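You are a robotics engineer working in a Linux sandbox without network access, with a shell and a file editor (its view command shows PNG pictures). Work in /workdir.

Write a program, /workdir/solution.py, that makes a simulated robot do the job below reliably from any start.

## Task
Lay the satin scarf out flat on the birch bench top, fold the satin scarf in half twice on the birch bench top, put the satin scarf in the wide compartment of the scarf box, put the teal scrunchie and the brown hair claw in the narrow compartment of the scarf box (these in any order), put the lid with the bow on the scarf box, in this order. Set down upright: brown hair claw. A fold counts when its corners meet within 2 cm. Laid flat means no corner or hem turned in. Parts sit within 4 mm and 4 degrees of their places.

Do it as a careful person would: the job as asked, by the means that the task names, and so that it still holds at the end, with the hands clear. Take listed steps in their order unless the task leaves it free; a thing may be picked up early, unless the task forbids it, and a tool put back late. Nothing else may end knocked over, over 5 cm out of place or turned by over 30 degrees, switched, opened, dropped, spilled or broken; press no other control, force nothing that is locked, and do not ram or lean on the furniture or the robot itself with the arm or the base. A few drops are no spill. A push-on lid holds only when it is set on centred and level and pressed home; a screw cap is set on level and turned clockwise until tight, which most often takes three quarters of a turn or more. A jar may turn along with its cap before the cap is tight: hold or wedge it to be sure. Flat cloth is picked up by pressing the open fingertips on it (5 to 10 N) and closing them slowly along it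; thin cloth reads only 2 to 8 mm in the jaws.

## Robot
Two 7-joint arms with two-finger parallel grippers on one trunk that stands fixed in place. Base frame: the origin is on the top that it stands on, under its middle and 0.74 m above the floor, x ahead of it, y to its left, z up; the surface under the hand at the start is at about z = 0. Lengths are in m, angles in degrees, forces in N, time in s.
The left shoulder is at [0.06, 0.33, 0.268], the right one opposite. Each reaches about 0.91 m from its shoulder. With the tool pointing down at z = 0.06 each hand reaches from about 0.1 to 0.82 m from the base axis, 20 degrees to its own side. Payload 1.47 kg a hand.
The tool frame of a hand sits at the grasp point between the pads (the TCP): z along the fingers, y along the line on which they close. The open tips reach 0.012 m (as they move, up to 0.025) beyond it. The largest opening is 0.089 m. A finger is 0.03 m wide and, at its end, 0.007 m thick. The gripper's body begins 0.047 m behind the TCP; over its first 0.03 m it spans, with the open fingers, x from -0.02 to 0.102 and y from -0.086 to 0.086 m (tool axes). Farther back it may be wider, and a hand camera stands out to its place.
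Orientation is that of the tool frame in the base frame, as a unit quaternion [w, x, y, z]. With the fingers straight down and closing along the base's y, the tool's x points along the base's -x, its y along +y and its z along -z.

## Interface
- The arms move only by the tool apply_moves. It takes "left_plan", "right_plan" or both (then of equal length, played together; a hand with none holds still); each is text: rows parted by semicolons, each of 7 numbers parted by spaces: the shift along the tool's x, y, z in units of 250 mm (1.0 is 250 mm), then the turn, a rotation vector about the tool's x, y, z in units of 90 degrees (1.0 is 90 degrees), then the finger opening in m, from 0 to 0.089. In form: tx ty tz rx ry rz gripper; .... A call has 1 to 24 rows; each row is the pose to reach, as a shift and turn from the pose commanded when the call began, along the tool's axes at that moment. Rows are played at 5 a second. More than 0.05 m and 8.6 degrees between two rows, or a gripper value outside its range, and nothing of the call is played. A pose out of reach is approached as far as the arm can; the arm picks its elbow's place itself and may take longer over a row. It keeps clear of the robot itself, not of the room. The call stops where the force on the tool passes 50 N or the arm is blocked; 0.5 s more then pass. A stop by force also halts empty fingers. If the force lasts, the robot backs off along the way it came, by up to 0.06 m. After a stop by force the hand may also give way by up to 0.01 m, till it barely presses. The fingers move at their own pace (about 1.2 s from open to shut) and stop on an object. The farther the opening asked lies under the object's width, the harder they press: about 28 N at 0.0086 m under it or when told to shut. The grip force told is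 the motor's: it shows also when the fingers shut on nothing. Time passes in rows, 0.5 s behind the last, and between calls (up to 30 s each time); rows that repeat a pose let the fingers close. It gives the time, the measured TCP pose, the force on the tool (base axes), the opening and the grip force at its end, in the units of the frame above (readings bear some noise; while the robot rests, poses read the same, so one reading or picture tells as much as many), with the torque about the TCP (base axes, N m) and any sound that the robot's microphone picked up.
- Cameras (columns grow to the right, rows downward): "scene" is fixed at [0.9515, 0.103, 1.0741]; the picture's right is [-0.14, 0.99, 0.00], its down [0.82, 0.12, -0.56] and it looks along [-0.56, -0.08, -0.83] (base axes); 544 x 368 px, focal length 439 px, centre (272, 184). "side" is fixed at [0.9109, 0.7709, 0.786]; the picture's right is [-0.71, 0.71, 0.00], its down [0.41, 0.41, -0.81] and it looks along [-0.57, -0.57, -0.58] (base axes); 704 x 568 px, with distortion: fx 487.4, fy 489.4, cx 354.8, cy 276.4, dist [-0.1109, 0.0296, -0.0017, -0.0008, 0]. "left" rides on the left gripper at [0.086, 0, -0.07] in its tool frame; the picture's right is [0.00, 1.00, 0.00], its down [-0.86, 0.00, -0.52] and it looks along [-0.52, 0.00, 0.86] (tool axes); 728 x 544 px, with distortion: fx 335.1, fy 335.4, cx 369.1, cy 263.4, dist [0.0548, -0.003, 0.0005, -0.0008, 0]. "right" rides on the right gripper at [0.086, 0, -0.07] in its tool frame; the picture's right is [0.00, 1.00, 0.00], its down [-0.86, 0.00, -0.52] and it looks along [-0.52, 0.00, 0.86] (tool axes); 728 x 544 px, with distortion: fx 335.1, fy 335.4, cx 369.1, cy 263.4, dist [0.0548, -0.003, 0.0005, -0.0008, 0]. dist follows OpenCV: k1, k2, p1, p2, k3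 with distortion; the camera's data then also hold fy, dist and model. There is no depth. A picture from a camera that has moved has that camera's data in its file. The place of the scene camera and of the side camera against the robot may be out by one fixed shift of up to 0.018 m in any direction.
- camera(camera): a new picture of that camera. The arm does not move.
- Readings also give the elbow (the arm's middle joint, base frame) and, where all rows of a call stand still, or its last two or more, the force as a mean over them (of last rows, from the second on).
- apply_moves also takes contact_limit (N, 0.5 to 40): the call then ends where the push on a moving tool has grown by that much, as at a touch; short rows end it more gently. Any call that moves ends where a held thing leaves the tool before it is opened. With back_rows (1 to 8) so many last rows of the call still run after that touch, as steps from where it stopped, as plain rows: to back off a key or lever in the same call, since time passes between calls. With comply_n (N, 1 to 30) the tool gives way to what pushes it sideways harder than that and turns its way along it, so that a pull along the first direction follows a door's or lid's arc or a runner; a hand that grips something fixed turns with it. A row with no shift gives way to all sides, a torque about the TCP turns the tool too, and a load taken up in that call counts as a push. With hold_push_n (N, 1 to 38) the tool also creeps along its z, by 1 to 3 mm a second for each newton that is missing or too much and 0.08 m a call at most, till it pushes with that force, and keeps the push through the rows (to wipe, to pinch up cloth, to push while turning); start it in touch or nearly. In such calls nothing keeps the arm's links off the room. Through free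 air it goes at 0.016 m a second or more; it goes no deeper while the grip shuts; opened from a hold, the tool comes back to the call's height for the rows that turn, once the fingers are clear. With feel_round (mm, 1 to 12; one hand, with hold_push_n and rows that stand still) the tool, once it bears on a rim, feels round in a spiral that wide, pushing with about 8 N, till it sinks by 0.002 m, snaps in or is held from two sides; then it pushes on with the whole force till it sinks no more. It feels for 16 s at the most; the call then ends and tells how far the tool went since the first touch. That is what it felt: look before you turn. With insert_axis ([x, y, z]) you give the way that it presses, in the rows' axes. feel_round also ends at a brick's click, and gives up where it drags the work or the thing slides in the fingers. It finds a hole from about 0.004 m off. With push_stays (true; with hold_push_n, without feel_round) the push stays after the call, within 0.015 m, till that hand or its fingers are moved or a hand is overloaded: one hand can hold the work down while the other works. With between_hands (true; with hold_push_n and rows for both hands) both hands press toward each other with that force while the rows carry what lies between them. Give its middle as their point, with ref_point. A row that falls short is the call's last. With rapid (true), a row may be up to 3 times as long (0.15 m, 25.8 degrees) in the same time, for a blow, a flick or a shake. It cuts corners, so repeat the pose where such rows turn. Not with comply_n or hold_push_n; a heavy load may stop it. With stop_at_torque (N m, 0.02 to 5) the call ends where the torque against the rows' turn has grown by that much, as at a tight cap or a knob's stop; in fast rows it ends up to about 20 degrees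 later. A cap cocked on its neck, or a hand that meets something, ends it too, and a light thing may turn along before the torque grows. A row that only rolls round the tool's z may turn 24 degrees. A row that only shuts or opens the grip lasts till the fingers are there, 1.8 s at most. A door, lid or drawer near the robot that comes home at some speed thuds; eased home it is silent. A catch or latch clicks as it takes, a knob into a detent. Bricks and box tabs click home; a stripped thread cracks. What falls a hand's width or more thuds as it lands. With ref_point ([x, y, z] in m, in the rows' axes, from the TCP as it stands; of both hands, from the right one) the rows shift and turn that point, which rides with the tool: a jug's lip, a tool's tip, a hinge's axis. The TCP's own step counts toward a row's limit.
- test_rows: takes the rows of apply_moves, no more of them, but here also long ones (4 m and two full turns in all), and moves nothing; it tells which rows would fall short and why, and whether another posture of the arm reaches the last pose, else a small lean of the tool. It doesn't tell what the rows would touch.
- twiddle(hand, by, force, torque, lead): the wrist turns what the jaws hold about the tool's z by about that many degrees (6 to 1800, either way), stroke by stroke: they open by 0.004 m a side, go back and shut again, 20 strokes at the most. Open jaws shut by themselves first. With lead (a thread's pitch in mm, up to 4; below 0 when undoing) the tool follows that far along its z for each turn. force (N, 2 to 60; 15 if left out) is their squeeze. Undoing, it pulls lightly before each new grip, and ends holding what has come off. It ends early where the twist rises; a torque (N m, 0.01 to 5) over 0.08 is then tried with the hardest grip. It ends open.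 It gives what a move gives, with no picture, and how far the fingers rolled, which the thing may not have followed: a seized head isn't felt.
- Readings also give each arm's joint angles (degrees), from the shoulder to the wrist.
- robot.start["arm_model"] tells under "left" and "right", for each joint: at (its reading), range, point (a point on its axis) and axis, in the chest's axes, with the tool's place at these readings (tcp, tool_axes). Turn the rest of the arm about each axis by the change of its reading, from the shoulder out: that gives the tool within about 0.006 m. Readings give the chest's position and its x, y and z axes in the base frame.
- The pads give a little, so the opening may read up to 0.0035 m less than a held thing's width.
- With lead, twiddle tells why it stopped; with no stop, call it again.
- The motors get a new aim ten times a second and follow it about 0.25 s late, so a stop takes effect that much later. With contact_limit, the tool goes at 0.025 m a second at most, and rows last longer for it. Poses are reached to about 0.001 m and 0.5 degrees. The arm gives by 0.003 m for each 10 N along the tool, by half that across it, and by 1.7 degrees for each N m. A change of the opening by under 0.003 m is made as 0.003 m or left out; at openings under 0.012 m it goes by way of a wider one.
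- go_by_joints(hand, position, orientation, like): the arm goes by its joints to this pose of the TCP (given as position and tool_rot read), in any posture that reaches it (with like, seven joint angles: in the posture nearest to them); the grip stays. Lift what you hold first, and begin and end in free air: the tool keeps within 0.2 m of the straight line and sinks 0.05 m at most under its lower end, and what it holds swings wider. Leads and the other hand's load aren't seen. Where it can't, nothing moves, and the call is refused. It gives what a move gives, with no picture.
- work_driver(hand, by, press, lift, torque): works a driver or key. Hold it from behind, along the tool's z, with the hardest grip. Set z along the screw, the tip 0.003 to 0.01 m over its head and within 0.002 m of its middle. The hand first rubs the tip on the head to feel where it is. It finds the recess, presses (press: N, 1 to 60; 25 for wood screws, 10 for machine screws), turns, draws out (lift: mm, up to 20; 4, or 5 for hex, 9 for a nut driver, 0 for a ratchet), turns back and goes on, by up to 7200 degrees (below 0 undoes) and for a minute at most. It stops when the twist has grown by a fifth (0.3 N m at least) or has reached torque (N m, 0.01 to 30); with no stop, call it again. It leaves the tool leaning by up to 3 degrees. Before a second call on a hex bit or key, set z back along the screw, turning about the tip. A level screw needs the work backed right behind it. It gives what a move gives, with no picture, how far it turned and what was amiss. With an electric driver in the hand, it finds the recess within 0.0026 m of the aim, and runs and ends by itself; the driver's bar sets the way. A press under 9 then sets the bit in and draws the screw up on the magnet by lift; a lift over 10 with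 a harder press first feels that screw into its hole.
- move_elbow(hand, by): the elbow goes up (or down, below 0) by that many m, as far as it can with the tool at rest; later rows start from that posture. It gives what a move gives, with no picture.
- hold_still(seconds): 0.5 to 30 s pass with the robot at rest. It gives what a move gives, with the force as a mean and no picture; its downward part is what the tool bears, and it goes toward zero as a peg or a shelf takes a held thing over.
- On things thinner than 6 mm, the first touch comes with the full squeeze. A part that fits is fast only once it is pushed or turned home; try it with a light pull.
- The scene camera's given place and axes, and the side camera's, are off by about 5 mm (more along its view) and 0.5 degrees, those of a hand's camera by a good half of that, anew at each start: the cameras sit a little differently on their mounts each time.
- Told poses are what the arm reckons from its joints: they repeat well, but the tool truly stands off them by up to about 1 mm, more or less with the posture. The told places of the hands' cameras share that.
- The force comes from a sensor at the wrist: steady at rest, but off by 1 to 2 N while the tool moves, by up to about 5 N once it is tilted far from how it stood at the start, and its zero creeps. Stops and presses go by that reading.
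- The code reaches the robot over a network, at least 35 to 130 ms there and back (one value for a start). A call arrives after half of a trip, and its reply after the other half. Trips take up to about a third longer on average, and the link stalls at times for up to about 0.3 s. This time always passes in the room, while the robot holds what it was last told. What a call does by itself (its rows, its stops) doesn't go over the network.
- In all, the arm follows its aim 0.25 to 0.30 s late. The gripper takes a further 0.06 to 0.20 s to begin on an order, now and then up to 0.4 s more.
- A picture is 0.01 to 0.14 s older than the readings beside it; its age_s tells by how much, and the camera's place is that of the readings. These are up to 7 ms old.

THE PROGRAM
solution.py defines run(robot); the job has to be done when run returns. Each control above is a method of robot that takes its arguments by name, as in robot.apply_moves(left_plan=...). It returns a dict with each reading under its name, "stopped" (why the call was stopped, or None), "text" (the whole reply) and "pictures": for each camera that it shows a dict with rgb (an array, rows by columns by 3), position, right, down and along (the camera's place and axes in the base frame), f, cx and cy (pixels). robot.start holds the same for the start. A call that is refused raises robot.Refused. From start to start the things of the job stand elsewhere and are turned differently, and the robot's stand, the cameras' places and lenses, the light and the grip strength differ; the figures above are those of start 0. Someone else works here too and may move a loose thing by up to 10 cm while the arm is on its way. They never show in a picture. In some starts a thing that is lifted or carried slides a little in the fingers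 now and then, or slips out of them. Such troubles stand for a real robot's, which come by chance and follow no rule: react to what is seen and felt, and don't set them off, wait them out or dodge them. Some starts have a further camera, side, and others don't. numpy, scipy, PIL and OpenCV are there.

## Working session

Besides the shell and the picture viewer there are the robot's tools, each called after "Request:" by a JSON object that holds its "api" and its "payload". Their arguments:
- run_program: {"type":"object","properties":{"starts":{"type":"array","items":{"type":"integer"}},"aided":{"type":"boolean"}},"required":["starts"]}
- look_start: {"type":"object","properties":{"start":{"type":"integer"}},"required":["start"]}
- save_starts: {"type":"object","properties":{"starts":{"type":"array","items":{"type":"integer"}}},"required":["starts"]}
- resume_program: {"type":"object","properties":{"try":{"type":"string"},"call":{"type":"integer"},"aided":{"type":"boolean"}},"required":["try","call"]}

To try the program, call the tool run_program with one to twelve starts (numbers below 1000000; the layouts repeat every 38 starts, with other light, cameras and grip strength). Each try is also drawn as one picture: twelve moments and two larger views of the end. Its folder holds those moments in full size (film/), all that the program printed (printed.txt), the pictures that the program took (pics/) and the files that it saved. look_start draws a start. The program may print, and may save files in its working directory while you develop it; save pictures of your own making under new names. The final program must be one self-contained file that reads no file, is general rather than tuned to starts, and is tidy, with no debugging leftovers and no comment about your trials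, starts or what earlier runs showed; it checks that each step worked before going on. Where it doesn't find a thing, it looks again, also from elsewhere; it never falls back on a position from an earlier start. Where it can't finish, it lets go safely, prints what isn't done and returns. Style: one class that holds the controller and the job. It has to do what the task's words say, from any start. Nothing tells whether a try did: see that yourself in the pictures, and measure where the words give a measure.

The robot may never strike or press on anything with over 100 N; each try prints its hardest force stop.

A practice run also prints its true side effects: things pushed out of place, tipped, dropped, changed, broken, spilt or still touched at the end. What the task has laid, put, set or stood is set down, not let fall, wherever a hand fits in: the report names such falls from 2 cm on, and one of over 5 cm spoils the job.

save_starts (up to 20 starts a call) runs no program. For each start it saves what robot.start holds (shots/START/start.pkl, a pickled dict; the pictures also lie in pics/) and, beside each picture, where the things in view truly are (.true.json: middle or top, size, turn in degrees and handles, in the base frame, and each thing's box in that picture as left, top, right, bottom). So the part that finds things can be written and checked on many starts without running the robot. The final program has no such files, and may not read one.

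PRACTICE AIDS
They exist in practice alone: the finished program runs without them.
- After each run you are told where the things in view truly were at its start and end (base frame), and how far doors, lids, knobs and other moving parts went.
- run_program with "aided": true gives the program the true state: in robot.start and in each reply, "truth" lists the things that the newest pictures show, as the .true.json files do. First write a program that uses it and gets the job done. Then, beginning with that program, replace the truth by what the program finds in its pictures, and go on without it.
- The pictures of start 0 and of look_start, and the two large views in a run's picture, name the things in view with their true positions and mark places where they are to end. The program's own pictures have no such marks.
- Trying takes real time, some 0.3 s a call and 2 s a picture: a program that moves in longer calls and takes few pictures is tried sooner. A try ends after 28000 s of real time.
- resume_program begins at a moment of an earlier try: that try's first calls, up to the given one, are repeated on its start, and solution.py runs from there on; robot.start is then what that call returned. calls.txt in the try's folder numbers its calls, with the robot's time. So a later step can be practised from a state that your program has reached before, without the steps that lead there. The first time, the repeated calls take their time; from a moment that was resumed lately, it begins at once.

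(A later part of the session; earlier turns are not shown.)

Request:
{"api": "run_program", "payload": {"starts": [534,537,539,540,544,546,548,549,552,553,556,559], "aided": true}}

```text
start 534: the program ran to its end; ended at 467 s after 253 calls; force stops 0; side effects: none; picture: runs/023_start534/film.png
truly, at the start (base frame, m): satin scarf middle [0.379, 0.009, 0.018], its own corners [[0.397, -0.055, 0.0], [0.466, 0.051, 0.001], [0.363, 0.118, 0.002], [0.217, -0.007, 0.0]], 27% lying open; birch bench top top [0.238, -0.03, 0.0], turned 90.0 degrees; wide compartment of the scarf box top [0.518, 0.398, 0.004], turned -1.0 degrees; teal scrunchie middle [0.25, 0.232, 0.014], its own corners [[0.272, 0.214, 0.015], [0.264, 0.257, 0.013], [0.223, 0.241, 0.013], [0.249, 0.203, 0.014]], 72% lying open; narrow compartment of the scarf box top [0.514, 0.255, 0.004], turned -1.0 degrees; brown hair claw middle [0.214, 0.308, 0.019], turned 123.0 degrees; scarf box middle [0.517, 0.361, 0.021], turned -1.0 degrees; scarf box lid middle [0.466, -0.324, 0.021], turned -11.0 degrees; small dish middle [0.232, 0.27, 0.005], turned 115.0 degrees
truly, at the end (base frame, m): satin scarf middle [0.52, 0.412, 0.01], its own corners [[0.592, 0.494, 0.004], [0.604, 0.478, 0.007], [0.587, 0.5, 0.006], [0.594, 0.498, 0.006]], 24% lying open; birch bench top top [0.238, -0.03, 0.0], turned 90.0 degrees; wide compartment of the scarf box top [0.518, 0.398, 0.004], turned -1.0 degrees; teal scrunchie middle [0.25, 0.232, 0.014], its own corners [[0.272, 0.214, 0.015], [0.264, 0.257, 0.013], [0.223, 0.241, 0.013], [0.249, 0.203, 0.014]], 72% lying open; narrow compartment of the scarf box top [0.514, 0.255, 0.004], turned -1.0 degrees; brown hair claw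 middle [0.214, 0.308, 0.019], turned 123.0 degrees; scarf box middle [0.517, 0.361, 0.021], turned -1.0 degrees; scarf box lid middle [0.48, -0.44, 0.021], turned 0.0 degrees; red scrunchie middle [0.24, -0.464, 0.014], its own corners [[0.263, -0.48, 0.014], [0.26, -0.444, 0.013], [0.216, -0.446, 0.013], [0.217, -0.48, 0.014]], 71% lying open; pink hair claw middle [0.24, -0.546, 0.019], turned 90.0 degrees; order tray middle [0.195, -0.505, 0.006], turned 90.0 degrees; ribbon reel middle [0.15, -0.464, 0.015], turned 90.0 degrees; hair pin tin middle [0.15, -0.546, 0.014], turned 90.0 degrees; small dish middle [0.232, 0.27, 0.005], turned 115.0 degrees

start 537: the program ran to its end; ended at 436 s after 229 calls; force stops 0; side effects: none; picture: runs/023_start537/film.png
truly, at the start (base frame, m): satin scarf middle [0.423, -0.016, 0.02], its own corners [[0.467, -0.059, 0.0], [0.47, 0.086, 0.0], [0.339, 0.103, 0.0], [0.275, -0.128, 0.004]], 30% lying open; birch bench top top [0.238, -0.03, 0.0], turned 90.0 degrees; wide compartment of the scarf box top [0.514, 0.188, 0.004], turned -88.0 degrees; teal scrunchie middle [0.206, 0.177, 0.014], its own corners [[0.212, 0.149, 0.015], [0.234, 0.187, 0.013], [0.193, 0.201, 0.013], [0.187, 0.156, 0.014]], 74% lying open; narrow compartment of the scarf box top [0.371, 0.182, 0.004], turned -88.0 degrees; brown hair claw middle [0.229, 0.258, 0.019], turned 82.0 degrees; scarf box middle [0.477, 0.187, 0.021], turned -88.0 degrees; scarf box lid middle [0.472, -0.369, 0.021], turned 87.0 degrees; small dish middle [0.218, 0.217, 0.005], turned 74.0 degrees
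truly, at the end (base frame, m): satin scarf middle [0.515, 0.172, 0.007], its own corners [[0.44, 0.075, 0.005], [0.458, 0.07, 0.007], [0.445, 0.078, 0.004], [0.442, 0.08, 0.005]], 26% lying open; birch bench top top [0.238, -0.03, 0.0], turned 90.0 degrees; wide compartment of the scarf box top [0.528, 0.177, 0.004], turned -81.0 degrees; teal scrunchie middle [0.206, 0.177, 0.014], its own corners [[0.212, 0.149, 0.015], [0.234, 0.187, 0.013], [0.193, 0.201, 0.013], [0.187, 0.156, 0.014]], 74% lying open; narrow compartment of the scarf box top [0.386, 0.155, 0.004], turned -81.0 degrees; brown hair claw middle [0.229, 0.258, 0.019], turned 82.0 degrees; scarf box middle [0.492, 0.171, 0.021], turned -81.0 degrees; scarf box lid middle [0.48, -0.499, 0.021], turned 90.0 degrees; red scrunchie middle [0.24, -0.464, 0.014], its own corners [[0.263, -0.48, 0.014], [0.26, -0.444, 0.013], [0.216, -0.447, 0.013], [0.217, -0.48, 0.014]], 71% lying open; pink hair claw middle [0.24, -0.546, 0.019], turned 90.0 degrees; order tray middle [0.195, -0.505, 0.006], turned 90.0 degrees; ribbon reel middle [0.15, -0.464, 0.015], turned 90.0 degrees; hair pin tin middle [0.15, -0.546, 0.014], turned 90.0 degrees; small dish middle [0.218, 0.217, 0.005], turned 74.0 degrees

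start 539: the program ran to its end; ended at 550 s after 301 calls; force stops 0; side effects: none; picture: runs/023_start539/film.png
truly, at the start (base frame, m): satin scarf middle [0.374, 0.011, 0.019], its own corners [[0.419, -0.051, 0.0], [0.482, 0.057, 0.0], [0.306, 0.171, 0.004], [0.247, -0.104, 0.0]], 39% lying open; wide compartment of the scarf box top [0.52, 0.219, 0.004], turned -75.0 degrees; teal scrunchie middle [0.242, 0.217, 0.014], its own corners [[0.262, 0.197, 0.015], [0.258, 0.241, 0.013], [0.216, 0.229, 0.013], [0.237, 0.188, 0.014]], 69% lying open; narrow compartment of the scarf box top [0.381, 0.183, 0.004], turned -75.0 degrees; brown hair claw middle [0.214, 0.296, 0.019], turned 117.0 degrees; scarf box middle [0.484, 0.209, 0.021], turned -75.0 degrees; scarf box lid middle [0.46, -0.309, 0.021], turned -12.0 degrees; small dish middle [0.228, 0.257, 0.005], turned 109.0 degrees
truly, at the end (base frame, m): satin scarf middle [0.518, 0.23, 0.008], its own corners [[0.568, 0.339, 0.007], [0.585, 0.313, 0.009], [0.571, 0.337, 0.007], [0.565, 0.337, 0.007]], 27% lying open; birch bench top top [0.238, -0.03, 0.0], turned 90.0 degrees; wide compartment of the scarf box top [0.52, 0.219, 0.004], turned -75.0 degrees; teal scrunchie middle [0.242, 0.217, 0.014], its own corners [[0.262, 0.197, 0.015], [0.258, 0.241, 0.013], [0.216, 0.229, 0.013], [0.237, 0.188, 0.014]], 69% lying open; narrow compartment of the scarf box top [0.381, 0.183, 0.004], turned -75.0 degrees; brown hair claw middle [0.214, 0.296, 0.019], turned 117.0 degrees; scarf box middle [0.484, 0.209, 0.021], turned -75.0 degrees; scarf box lid middle [0.48, -0.52, 0.021], turned -90.0 degrees; red scrunchie middle [0.24, -0.464, 0.014], its own corners [[0.263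, -0.48, 0.014], [0.26, -0.444, 0.013], [0.216, -0.447, 0.013], [0.217, -0.48, 0.014]], 71% lying open; pink hair claw middle [0.24, -0.546, 0.019], turned 90.0 degrees; order tray middle [0.195, -0.505, 0.006], turned 90.0 degrees; small dish middle [0.228, 0.257, 0.005], turned 109.0 degrees; ribbon reel middle [0.15, -0.464, 0.015], turned 90.0 degrees; hair pin tin middle [0.15, -0.546, 0.014], turned 90.0 degrees
truly, parts that move: teal postal box right front ear turns from 90 (shut) to 0 (open) degrees: -0 at the start, -0 to -0 on the way, -0 at the end; teal postal box right side turns from 90 (shut) to 0 (open) degrees: 0 at the start, 0 to 0 on the way, 0 at the end

start 540: the program ran to its end; ended at 445 s after 232 calls; force stops 0; side effects: none; picture: runs/023_start540/film.png
truly, at the start (base frame, m): satin scarf middle [0.361, -0.009, 0.022], its own corners [[0.384, -0.059, 0.0], [0.404, 0.076, 0.026], [0.331, 0.115, 0.005], [0.223, -0.088, 0.0]], 27% lying open; birch bench top top [0.238, -0.03, 0.0], turned 90.0 degrees; wide compartment of the scarf box top [0.504, 0.163, 0.004], turned -124.0 degrees; teal scrunchie middle [0.221, 0.266, 0.014], its own corners [[0.231, 0.24, 0.015], [0.247, 0.281, 0.013], [0.204, 0.289, 0.013], [0.205, 0.242, 0.014]], 71% lying open; narrow compartment of the scarf box top [0.385, 0.243, 0.004], turned -124.0 degrees; brown hair claw middle [0.232, 0.35, 0.019], turned 91.0 degrees; scarf box middle [0.473, 0.183, 0.021], turned -124.0 degrees; scarf box lid middle [0.461, -0.295, 0.021], turned -4.0 degrees
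truly, at the end (base frame, m): satin scarf middle [0.408, -0.222, 0.002], its own corners [[0.614, -0.096, 0.003], [0.286, -0.015, 0.002], [0.206, -0.354, 0.0], [0.429, -0.291, 0.001]], 89% lying open; birch bench top top [0.238, -0.03, 0.0], turned 90.0 degrees; wide compartment of the scarf box top [0.504, 0.163, 0.004], turned -124.0 degrees; teal scrunchie middle [0.221, 0.266, 0.014], its own corners [[0.231, 0.24, 0.015], [0.247, 0.281, 0.013], [0.204, 0.289, 0.013], [0.205, 0.242, 0.014]], 71% lying open; narrow compartment of the scarf box top [0.385, 0.243, 0.004], turned -124.0 degrees; brown hair claw middle [0.232, 0.35, 0.019], turned 91.0 degrees; scarf box middle [0.473, 0.183, 0.021], turned -124.0 degrees; scarf box lid middle [0.46, 0.539, 0.021], turned -90.0 degrees; red scrunchie middle [0.24, -0.464, 0.014], its own corners [[0.263, -0.48, 0.014], [0.26, -0.444, 0.013], [0.216, -0.447, 0.013], [0.217, -0.48, 0.014]], 71% lying open; pink hair claw middle [0.24, -0.546, 0.019], turned 90.0 degrees; order tray middle [0.195, -0.505, 0.006], turned 90.0 degrees; ribbon reel middle [0.15, -0.464, 0.015], turned 90.0 degrees; hair pin tin middle [0.15, -0.546, 0.014], turned 90.0 degrees
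truly, parts that move: left window handle turns from 0 (shut) to 90 (open) degrees: 0 at the start, 0 to 0 on the way, 0 at the end

start 544: the program ran to its end; ended at 457 s after 260 calls; force stops 0; side effects: none; picture: runs/023_start544/film.png
truly, at the start (base frame, m): satin scarf middle [0.449, 0.099, 0.022], its own corners [[0.434, 0.038, 0.0], [0.546, 0.081, 0.0], [0.511, 0.182, 0.0], [0.274, 0.141, 0.0]], 26% lying open; birch bench top top [0.288, 0.164, 0.0], turned 45.0 degrees; wide compartment of the scarf box top [0.632, 0.236, 0.004], turned 59.0 degrees; teal scrunchie middle [0.419, 0.3, 0.014], its own corners [[0.414, 0.273, 0.015], [0.448, 0.3, 0.013], [0.415, 0.328, 0.013], [0.393, 0.288, 0.014]], 71% lying open; narrow compartment of the scarf box top [0.755, 0.162, 0.004], turned 59.0 degrees; brown hair claw middle [0.47, 0.367, 0.019], turned 61.0 degrees; scarf box middle [0.664, 0.217, 0.021], turned 59.0 degrees; scarf box lid middle [0.26, -0.194, 0.021], turned -129.0 degrees; small dish middle [0.444, 0.334, 0.005], turned 53.0 degrees; right window handle middle [0.182, 0.717, 0.607], turned to 0.0 degrees (shut 0.0, open 90.0)
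truly, at the end (base frame, m): satin scarf middle [0.331, -0.144, 0.009], its own corners [[0.326, -0.199, 0.0], [0.367, -0.159, 0.0], [0.226, -0.19, 0.0], [0.166, -0.029, 0.0]], 39% lying open; birch bench top top [0.288, 0.164, 0.0], turned 45.0 degrees; wide compartment of the scarf box top [0.715, 0.357, 0.004], turned 24.0 degrees; teal scrunchie middle [0.419, 0.3, 0.014], its own corners [[0.414, 0.273, 0.015], [0.448, 0.3, 0.013], [0.415, 0.328, 0.013], [0.393, 0.288, 0.014]], 71% lying open; narrow compartment of the scarf box top [0.772, 0.226, 0.004], turned 24.0 degrees; brown hair claw middle [0.47, 0.367, 0.019], turned 61.0 degrees; scarf box middle [0.729, 0.323, 0.021], turned 24.0 degrees; scarf box lid middle [0.441, 0.58, 0.021], turned -90.0 degrees
truly, parts that move: right window handle turns from 0 (shut) to 90 (open) degrees: 0 at the start, 0 to 0 on the way, 0 at the end

start 546: the program ran to its end; ended at 447 s after 243 calls; force stops 4, the hardest at 56 N; side effects: none; picture: runs/023_start546/film.png
truly, at the start (base frame, m): satin scarf middle [0.429, 0.034, 0.021], its own corners [[0.418, -0.049, 0.0], [0.537, 0.026, 0.006], [0.466, 0.156, 0.004], [0.303, -0.003, 0.0]], 31% lying open; birch bench top top [0.288, 0.164, 0.0], turned 45.0 degrees; wide compartment of the scarf box top [0.563, 0.155, 0.004], turned 144.0 degrees; teal scrunchie middle [0.45, 0.367, 0.014], its own corners [[0.451, 0.395, 0.015], [0.422, 0.362, 0.013], [0.459, 0.341, 0.013], [0.474, 0.385, 0.014]], 71% lying open; narrow compartment of the scarf box top [0.648, 0.271, 0.004], turned 144.0 degrees; brown hair claw middle [0.413, 0.292, 0.019], turned -108.0 degrees; scarf box middle [0.585, 0.185, 0.021], turned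 144.0 degrees; scarf box lid middle [0.264, -0.194, 0.021], turned 118.0 degrees; right window handle middle [0.182, 0.717, 0.607], turned to 0.0 degrees (shut 0.0, open 90.0); small dish middle [0.432, 0.33, 0.005], turned -116.0 degrees
truly, at the end (base frame, m): satin scarf middle [0.269, -0.001, 0.007], its own corners [[0.097, -0.034, 0.0], [0.344, 0.052, 0.0], [0.369, 0.195, 0.005], [0.226, 0.019, 0.0]], 41% lying open; birch bench top top [0.288, 0.164, 0.0], turned 45.0 degrees; wide compartment of the scarf box top [0.563, 0.155, 0.004], turned 144.0 degrees; teal scrunchie middle [0.45, 0.367, 0.014], its own corners [[0.451, 0.395, 0.015], [0.422, 0.362, 0.013], [0.459, 0.341, 0.013], [0.474, 0.385, 0.014]], 71% lying open; narrow compartment of the scarf box top [0.648, 0.271, 0.004], turned 144.0 degrees; brown hair claw middle [0.413, 0.292, 0.019], turned -108.0 degrees; scarf box middle [0.585, 0.185, 0.021], turned 144.0 degrees; scarf box lid middle [0.441, 0.58, 0.021], turned 90.0 degrees
truly, parts that move: right window handle turns from 0 (shut) to 90 (open) degrees: 0 at the start, 0 to 0 on the way, 0 at the end

start 548: the program ran to its end; ended at 447 s after 235 calls; force stops 1, the hardest at 50 N; side effects: none; picture: runs/023_start548/film.png
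truly, at the start (base frame, m): satin scarf middle [0.388, 0.015, 0.025], its own corners [[0.407, -0.074, 0.0], [0.479, 0.056, 0.0], [0.33, 0.098, 0.009], [0.216, 0.001, 0.002]], 32% lying open; birch bench top top [0.238, -0.03, 0.0], turned 90.0 degrees; wide compartment of the scarf box top [0.427, 0.176, 0.004], turned 96.0 degrees; teal scrunchie middle [0.23, 0.284, 0.014], its own corners [[0.214, 0.307, 0.015], [0.21, 0.263, 0.013], [0.253, 0.267, 0.013], [0.239, 0.312, 0.014]], 71% lying open; narrow compartment of the scarf box top [0.57, 0.19, 0.004], turned 96.0 degrees; brown hair claw middle [0.243, 0.201, 0.019], turned -73.0 degrees; scarf box middle [0.464, 0.179, 0.021], turned 96.0 degrees; scarf box lid middle [0.48, -0.411, 0.021], turned 12.0 degrees; small dish middle [0.237, 0.242, 0.005], turned -81.0 degrees
truly, at the end (base frame, m): satin scarf middle [0.435, -0.205, 0.002], its own corners [[0.281, -0.026, 0.004], [0.262, -0.371, 0.006], [0.46, -0.365, 0.0], [0.623, -0.075, 0.001]], 81% lying open; birch bench top top [0.238, -0.03, 0.0], turned 90.0 degrees; wide compartment of the scarf box top [0.426, 0.163, 0.004], turned 99.0 degrees; teal scrunchie middle [0.23, 0.284, 0.014], its own corners [[0.214, 0.307, 0.015], [0.21, 0.263, 0.013], [0.253, 0.267, 0.013], [0.239, 0.312, 0.014]], 71% lying open; narrow compartment of the scarf box top [0.567, 0.187, 0.004], turned 99.0 degrees; brown hair claw middle [0.243, 0.201, 0.019], turned -73.0 degrees; scarf box middle [0.462, 0.169, 0.021], turned 99.0 degrees; scarf box lid middle [0.481, -0.521, 0.021], turned 90.0 degrees; small dish middle [0.237, 0.242, 0.005], turned -81.0 degrees
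truly, parts that move: teal postal box right front ear turns from 90 (shut) to 0 (open) degrees: -0 at the start, -0 to -0 on the way, -0 at the end

start 549: the program ran to its end; ended at 465 s after 233 calls; force stops 0; side effects: none; picture: runs/023_start549/film.png
truly, at the start (base frame, m): satin scarf middle [0.429, 0.012, 0.019], its own corners [[0.416, -0.089, 0.0], [0.51, 0.018, 0.0], [0.379, 0.121, 0.0], [0.283, 0.003, 0.002]], 33% lying open; birch bench top top [0.288, 0.164, 0.0], turned 45.0 degrees; wide compartment of the scarf box top [0.669, 0.168, 0.004], turned -47.0 degrees; teal scrunchie middle [0.459, 0.338, 0.014], its own corners [[0.454, 0.366, 0.015], [0.431, 0.329, 0.013], [0.472, 0.313, 0.013], [0.479, 0.359, 0.014]], 72% lying open; narrow compartment of the scarf box top [0.563, 0.072, 0.004], turned -47.0 degrees; brown hair claw middle [0.433, 0.258, 0.019], turned -99.0 degrees; scarf box middle [0.642, 0.143, 0.021], turned -47.0 degrees; scarf box lid middle [0.262, -0.202, 0.021], turned 52.0 degrees; small dish middle [0.446, 0.298, 0.005], turned -107.0 degrees
truly, at the end (base frame, m): satin scarf middle [0.344, 0.015, 0.006], its own corners [[0.515, -0.102, 0.013], [0.423, 0.11, 0.003], [0.115, 0.073, 0.007], [0.315, -0.204, 0.0]], 73% lying open; birch bench top top [0.288, 0.164, 0.0], turned 45.0 degrees; wide compartment of the scarf box top [0.669, 0.168, 0.004], turned -47.0 degrees; teal scrunchie middle [0.459, 0.338, 0.014], its own corners [[0.454, 0.366, 0.015], [0.431, 0.329, 0.013], [0.472, 0.313, 0.013], [0.479, 0.359, 0.014]], 72% lying open; narrow compartment of the scarf box top [0.563, 0.072, 0.004], turned -47.0 degrees; brown hair claw middle [0.433, 0.258, 0.019],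 turned -99.0 degrees; scarf box middle [0.642, 0.143, 0.021], turned -47.0 degrees; scarf box lid middle [0.421, 0.56, 0.021], turned 90.0 degrees
truly, parts that move: right window handle turns from 0 (shut) to 90 (open) degrees: 0 at the start, 0 to 0 on the way, 0 at the end

start 552: the program ran to its end; ended at 441 s after 228 calls; force stops 0; side effects: none; picture: runs/023_start552/film.png
truly, at the start (base frame, m): satin scarf middle [0.364, -0.056, 0.02], its own corners [[0.389, -0.111, 0.0], [0.461, -0.008, 0.001], [0.324, 0.036, 0.003], [0.246, -0.152, 0.0]], 24% lying open; birch bench top top [0.238, -0.03, 0.0], turned 90.0 degrees; wide compartment of the scarf box top [0.473, 0.259, 0.004], turned -2.0 degrees; teal scrunchie middle [0.191, 0.228, 0.014], its own corners [[0.164, 0.223, 0.015], [0.201, 0.2, 0.013], [0.216, 0.241, 0.013], [0.17, 0.248, 0.014]], 71% lying open; narrow compartment of the scarf box top [0.467, 0.116, 0.004], turned -2.0 degrees; brown hair claw middle [0.272, 0.204, 0.019], turned -8.0 degrees; scarf box middle [0.472, 0.222, 0.021], turned -2.0 degrees; scarf box lid middle [0.474, -0.411, 0.021], turned -82.0 degrees; small dish middle [0.232, 0.216, 0.005], turned -16.0 degrees
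truly, at the end (base frame, m): satin scarf middle [0.383, -0.165, 0.001], its own corners [[0.28, -0.307, 0.0], [0.546, -0.346, 0.002], [0.563, 0.003, 0.001], [0.217, 0.014, 0.0]], 94% lying open; birch bench top top [0.238, -0.03, 0.0], turned 90.0 degrees; wide compartment of the scarf box top [0.473, 0.259, 0.004], turned -2.0 degrees; teal scrunchie middle [0.191, 0.228, 0.014], its own corners [[0.164, 0.223, 0.015], [0.201, 0.2, 0.013], [0.216, 0.241, 0.013], [0.17, 0.248, 0.014]], 71% lying open; narrow compartment of the scarf box top [0.467, 0.116, 0.004], turned -2.0 degrees; brown hair claw middle [0.272, 0.204, 0.019], turned -8.0 degrees; scarf box middle [0.472, 0.222, 0.021], turned -2.0 degrees; scarf box lid middle [0.48, -0.52, 0.021], turned -90.0 degrees; small dish middle [0.232, 0.216, 0.005], turned -16.0 degrees

start 553: the program ran to its end; ended at 458 s after 254 calls; force stops 1, the hardest at 50 N; side effects: none; picture: runs/023_start553/film.png
truly, at the start (base frame, m): satin scarf middle [0.448, 0.045, 0.018], its own corners [[0.423, -0.044, 0.0], [0.549, 0.004, 0.0], [0.408, 0.153, 0.0], [0.317, 0.027, 0.003]], 31% lying open; birch bench top top [0.288, 0.164, 0.0], turned 45.0 degrees; wide compartment of the scarf box top [0.646, 0.245, 0.004], turned 49.0 degrees; teal scrunchie middle [0.459, 0.38, 0.014], its own corners [[0.438, 0.361, 0.015], [0.482, 0.361, 0.013], [0.473, 0.404, 0.013], [0.43, 0.385, 0.014]], 71% lying open; narrow compartment of the scarf box top [0.754, 0.15, 0.004], turned 49.0 degrees; brown hair claw middle [0.54, 0.402, 0.019], turned 23.0 degrees; scarf box middle [0.674, 0.22, 0.021], turned 49.0 degrees; scarf box lid middle [0.231, -0.158, 0.021], turned 137.0 degrees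; small dish middle [0.499, 0.391, 0.005], turned 15.0 degrees; right window handle middle [0.182, 0.717, 0.607], turned to 0.0 degrees (shut 0.0, open 90.0)
truly, at the end (base frame, m): satin scarf middle [0.656, 0.268, 0.02], its own corners [[0.744, 0.243, 0.02], [0.62, 0.287, 0.004], [0.652, 0.216, 0.005], [0.757, 0.232, 0.004]], 25% lying open; birch bench top top [0.288, 0.164, 0.0], turned 45.0 degrees; wide compartment of the scarf box top [0.646, 0.245, 0.004], turned 49.0 degrees; teal scrunchie middle [0.459, 0.38, 0.014], its own corners [[0.438, 0.361, 0.015], [0.482, 0.361, 0.013], [0.473, 0.404, 0.013], [0.43, 0.385, 0.014]], 71% lying open; narrow compartment of the scarf box top [0.754, 0.15, 0.004], turned 49.0 degrees; brown hair claw middle [0.54, 0.402, 0.019], turned 23.0 degrees; scarf box middle [0.674, 0.22, 0.021], turned 49.0 degrees; scarf box lid middle [0.44, 0.601, 0.021], turned 90.0 degrees; small dish middle [0.499, 0.391, 0.005], turned 15.0 degrees
truly, parts that move: right window handle turns from 0 (shut) to 90 (open) degrees: 0 at the start, 0 to 0 on the way, 0 at the end

start 556: the program ran to its end; ended at 517 s after 294 calls; force stops 1, the hardest at 50 N; side effects: none; picture: runs/023_start556/film.png
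truly, at the start (base frame, m): satin scarf middle [0.264, 0.105, 0.019], its own corners [[0.277, 0.03, 0.0], [0.371, 0.112, 0.0], [0.22, 0.18, 0.0], [0.085, 0.043, 0.0]], 36% lying open; birch bench top top [0.217, 0.235, 0.0], turned 45.0 degrees; wide compartment of the scarf box top [0.613, 0.327, 0.004], turned 40.0 degrees; teal scrunchie middle [0.388, 0.446, 0.014], its own corners [[0.371, 0.424, 0.015], [0.414, 0.432, 0.013], [0.398, 0.473, 0.013], [0.359, 0.447, 0.014]], 70% lying open; narrow compartment of the scarf box top [0.706, 0.218, 0.004], turned 40.0 degrees; brown hair claw middle [0.464, 0.482, 0.019], turned 33.0 degrees; scarf box middle [0.637, 0.299, 0.021], turned 40.0 degrees; scarf box lid middle [0.18, -0.121, 0.021], turned -39.0 degrees; small dish middle [0.426, 0.464, 0.005], turned 25.0 degrees
truly, at the end (base frame, m): satin scarf middle [0.609, 0.342, 0.008], its own corners [[0.727, 0.337, 0.006], [0.705, 0.381, 0.028], [0.726, 0.338, 0.006], [0.726, 0.351, 0.004]], 26% lying open; birch bench top top [0.217, 0.235, 0.0], turned 45.0 degrees; wide compartment of the scarf box top [0.613, 0.327, 0.004], turned 40.0 degrees; teal scrunchie middle [0.388, 0.446, 0.014], its own corners [[0.371, 0.424, 0.015], [0.414, 0.432, 0.013], [0.398, 0.473, 0.013], [0.359, 0.447, 0.014]], 70% lying open; narrow compartment of the scarf box top [0.706, 0.218, 0.004], turned 40.0 degrees; brown hair claw middle [0.464, 0.482, 0.019], turned 33.0 degrees; scarf box middle [0.637, 0.299, 0.021], turned 40.0 degrees; scarf box lid middle [0.158, -0.123, 0.021], turned -39.0 degrees; small dish middle [0.426, 0.464, 0.005], turned 25.0 degrees
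truly, parts that move: teal postal box right front ear turns from 90 (shut) to 0 (open) degrees: -0 at the start, -0 to -0 on the way, -0 at the end; teal postal box right side turns from 90 (shut) to 0 (open) degrees: 0 at the start, 0 to 0 on the way, 0 at the end; teal postal box right back ear turns from 90 (shut) to 0 (open) degrees: 0 at the start, 0 to 0 on the way, 0 at the end

start 559: the program ran to its end; ended at 463 s after 261 calls; force stops 0; side effects: none; picture: runs/023_start559/film.png
truly, at the start (base frame, m): satin scarf middle [0.367, -0.107, 0.017], its own corners [[0.437, -0.137, 0.0], [0.477, -0.033, 0.0], [0.238, -0.069, 0.0], [0.257, -0.214, 0.0]], 40% lying open; birch bench top top [0.238, -0.03, 0.0], turned 90.0 degrees; wide compartment of the scarf box top [0.435, 0.28, 0.004], turned 98.0 degrees; teal scrunchie middle [0.198, 0.23, 0.014], its own corners [[0.201, 0.202, 0.015], [0.226, 0.238, 0.013], [0.186, 0.255, 0.013], [0.177, 0.21, 0.014]], 72% lying open; narrow compartment of the scarf box top [0.577, 0.299, 0.004], turned 98.0 degrees; brown hair claw middle [0.226, 0.309, 0.019], turned 78.0 degrees; scarf box middle [0.472, 0.285, 0.021], turned 98.0 degrees; scarf box lid middle [0.476, -0.423, 0.021], turned -16.0 degrees; small dish middle [0.212, 0.27, 0.005], turned 70.0 degrees
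truly, at the end (base frame, m): satin scarf middle [0.389, -0.074, 0.001], its own corners [[0.568, -0.24, 0.004], [0.544, 0.112, 0.003], [0.216, 0.088, 0.004], [0.223, -0.255, 0.004]], 97% lying open; birch bench top top [0.238, -0.03, 0.0], turned 90.0 degrees; wide compartment of the scarf box top [0.435, 0.28, 0.004], turned 98.0 degrees; teal scrunchie middle [0.198, 0.23, 0.014], its own corners [[0.201, 0.202, 0.015], [0.226, 0.238, 0.013], [0.186, 0.255, 0.013], [0.177, 0.21, 0.014]], 72% lying open; narrow compartment of the scarf box top [0.577, 0.299, 0.004], turned 98.0 degrees; brown hair claw middle [0.226, 0.309, 0.019], turned 78.0 degrees; scarf box middle [0.472, 0.285, 0.021], turned 98.0 degrees; scarf box lid middle [0.481, -0.46, 0.021], turned 0.0 degrees; small dish middle [0.212, 0.27, 0.005], turned 70.0 degrees
```

```bash
cd /workdir; ls runs | tail -15; wc -l dev/src/*; cat dev/sm.sh; cat dev/lg.sh; cat dev/mk.sh
```

```text
022_start509
022_start512
022_start513
023_start534
023_start537
023_start539
023_start540
023_start544
023_start546
023_start548
023_start549
023_start552
023_start553
023_start556
023_start559
  145 dev/src/a_head.py
  229 dev/src/b_arm.py
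  100 dev/src/c_see.py
  223 dev/src/d_things.py
   76 dev/src/e_scarf.py
  242 dev/src/f_cloth.py
  114 dev/src/g_fold.py
  192 dev/src/h_job.py
 1321 total
#!/bin/bash
for d in /workdir/runs/$1*; do echo -n "== $(basename $d)"; grep -E '^(SNAP|RELAY|STEP|WORK|FOLD|OFF|XFER|LID|SHAKE|NOTE|flat\?|ERR|HELD|END|CRASH|\w+Error)|left the tool|blocked|other arm|out of reach|leant' $d/log.txt | grep -vE "${2:-^zzz}" | sed -E 's/flat\? ([0-9.]+).*/A\1/; s/ *! ([0-9]+).*leant.*/LEANT#\1/; s/ *! ([0-9]+).*stopped in row ([0-9]+) \((.).*left the tool.*/LOST\3#\1/; s/ *! ([0-9]+).*other arm.*/MEET#\1/; s/ *! ([0-9]+).*out of reach.*/REACH#\1/;  s/ *! ([0-9]+).*blocked.*/BLOCK#\1/; s/^(FOLD|XFER)/@\1/; s/^SNAP //; s/^OFF //; s/^STEP (survey|make_room|put_in_narrow \w+) ok.*/|/; s/^STEP/|/; s/0\.([0-9])/.\1/g' | tr '\n' ' ' | sed 's/@/\n /g; s/, /,/g; s/\] \[/][/g'; echo; done
#!/bin/bash
# lg.sh run from to
awk -v a=$2 -v b=$3 '/^    #/{n=substr($1,2)+0} n>=a&&n<=b' /workdir/runs/$1/log.txt | sed -E 's/ J\[[^]]*\]//g; s/, /,/g; s/ apply rows/ r/; s/ dt=[0-9.]+ w=[0-9]+//; s/^ +//' | cut -c1-${4:-200}
#!/bin/bash
# mk.sh experiment.py : dev build;  mk.sh : final build
cd /workdir
if [ -z "$1" ]; then cat dev/src/*.py > solution.py; else cat dev/src/*.py dev/wrap.py dev/$1 > solution.py; fi
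cat dev/src/*.py > dev/job.py; python3 -m py_compile solution.py && rm -rf __pycache__; date
```

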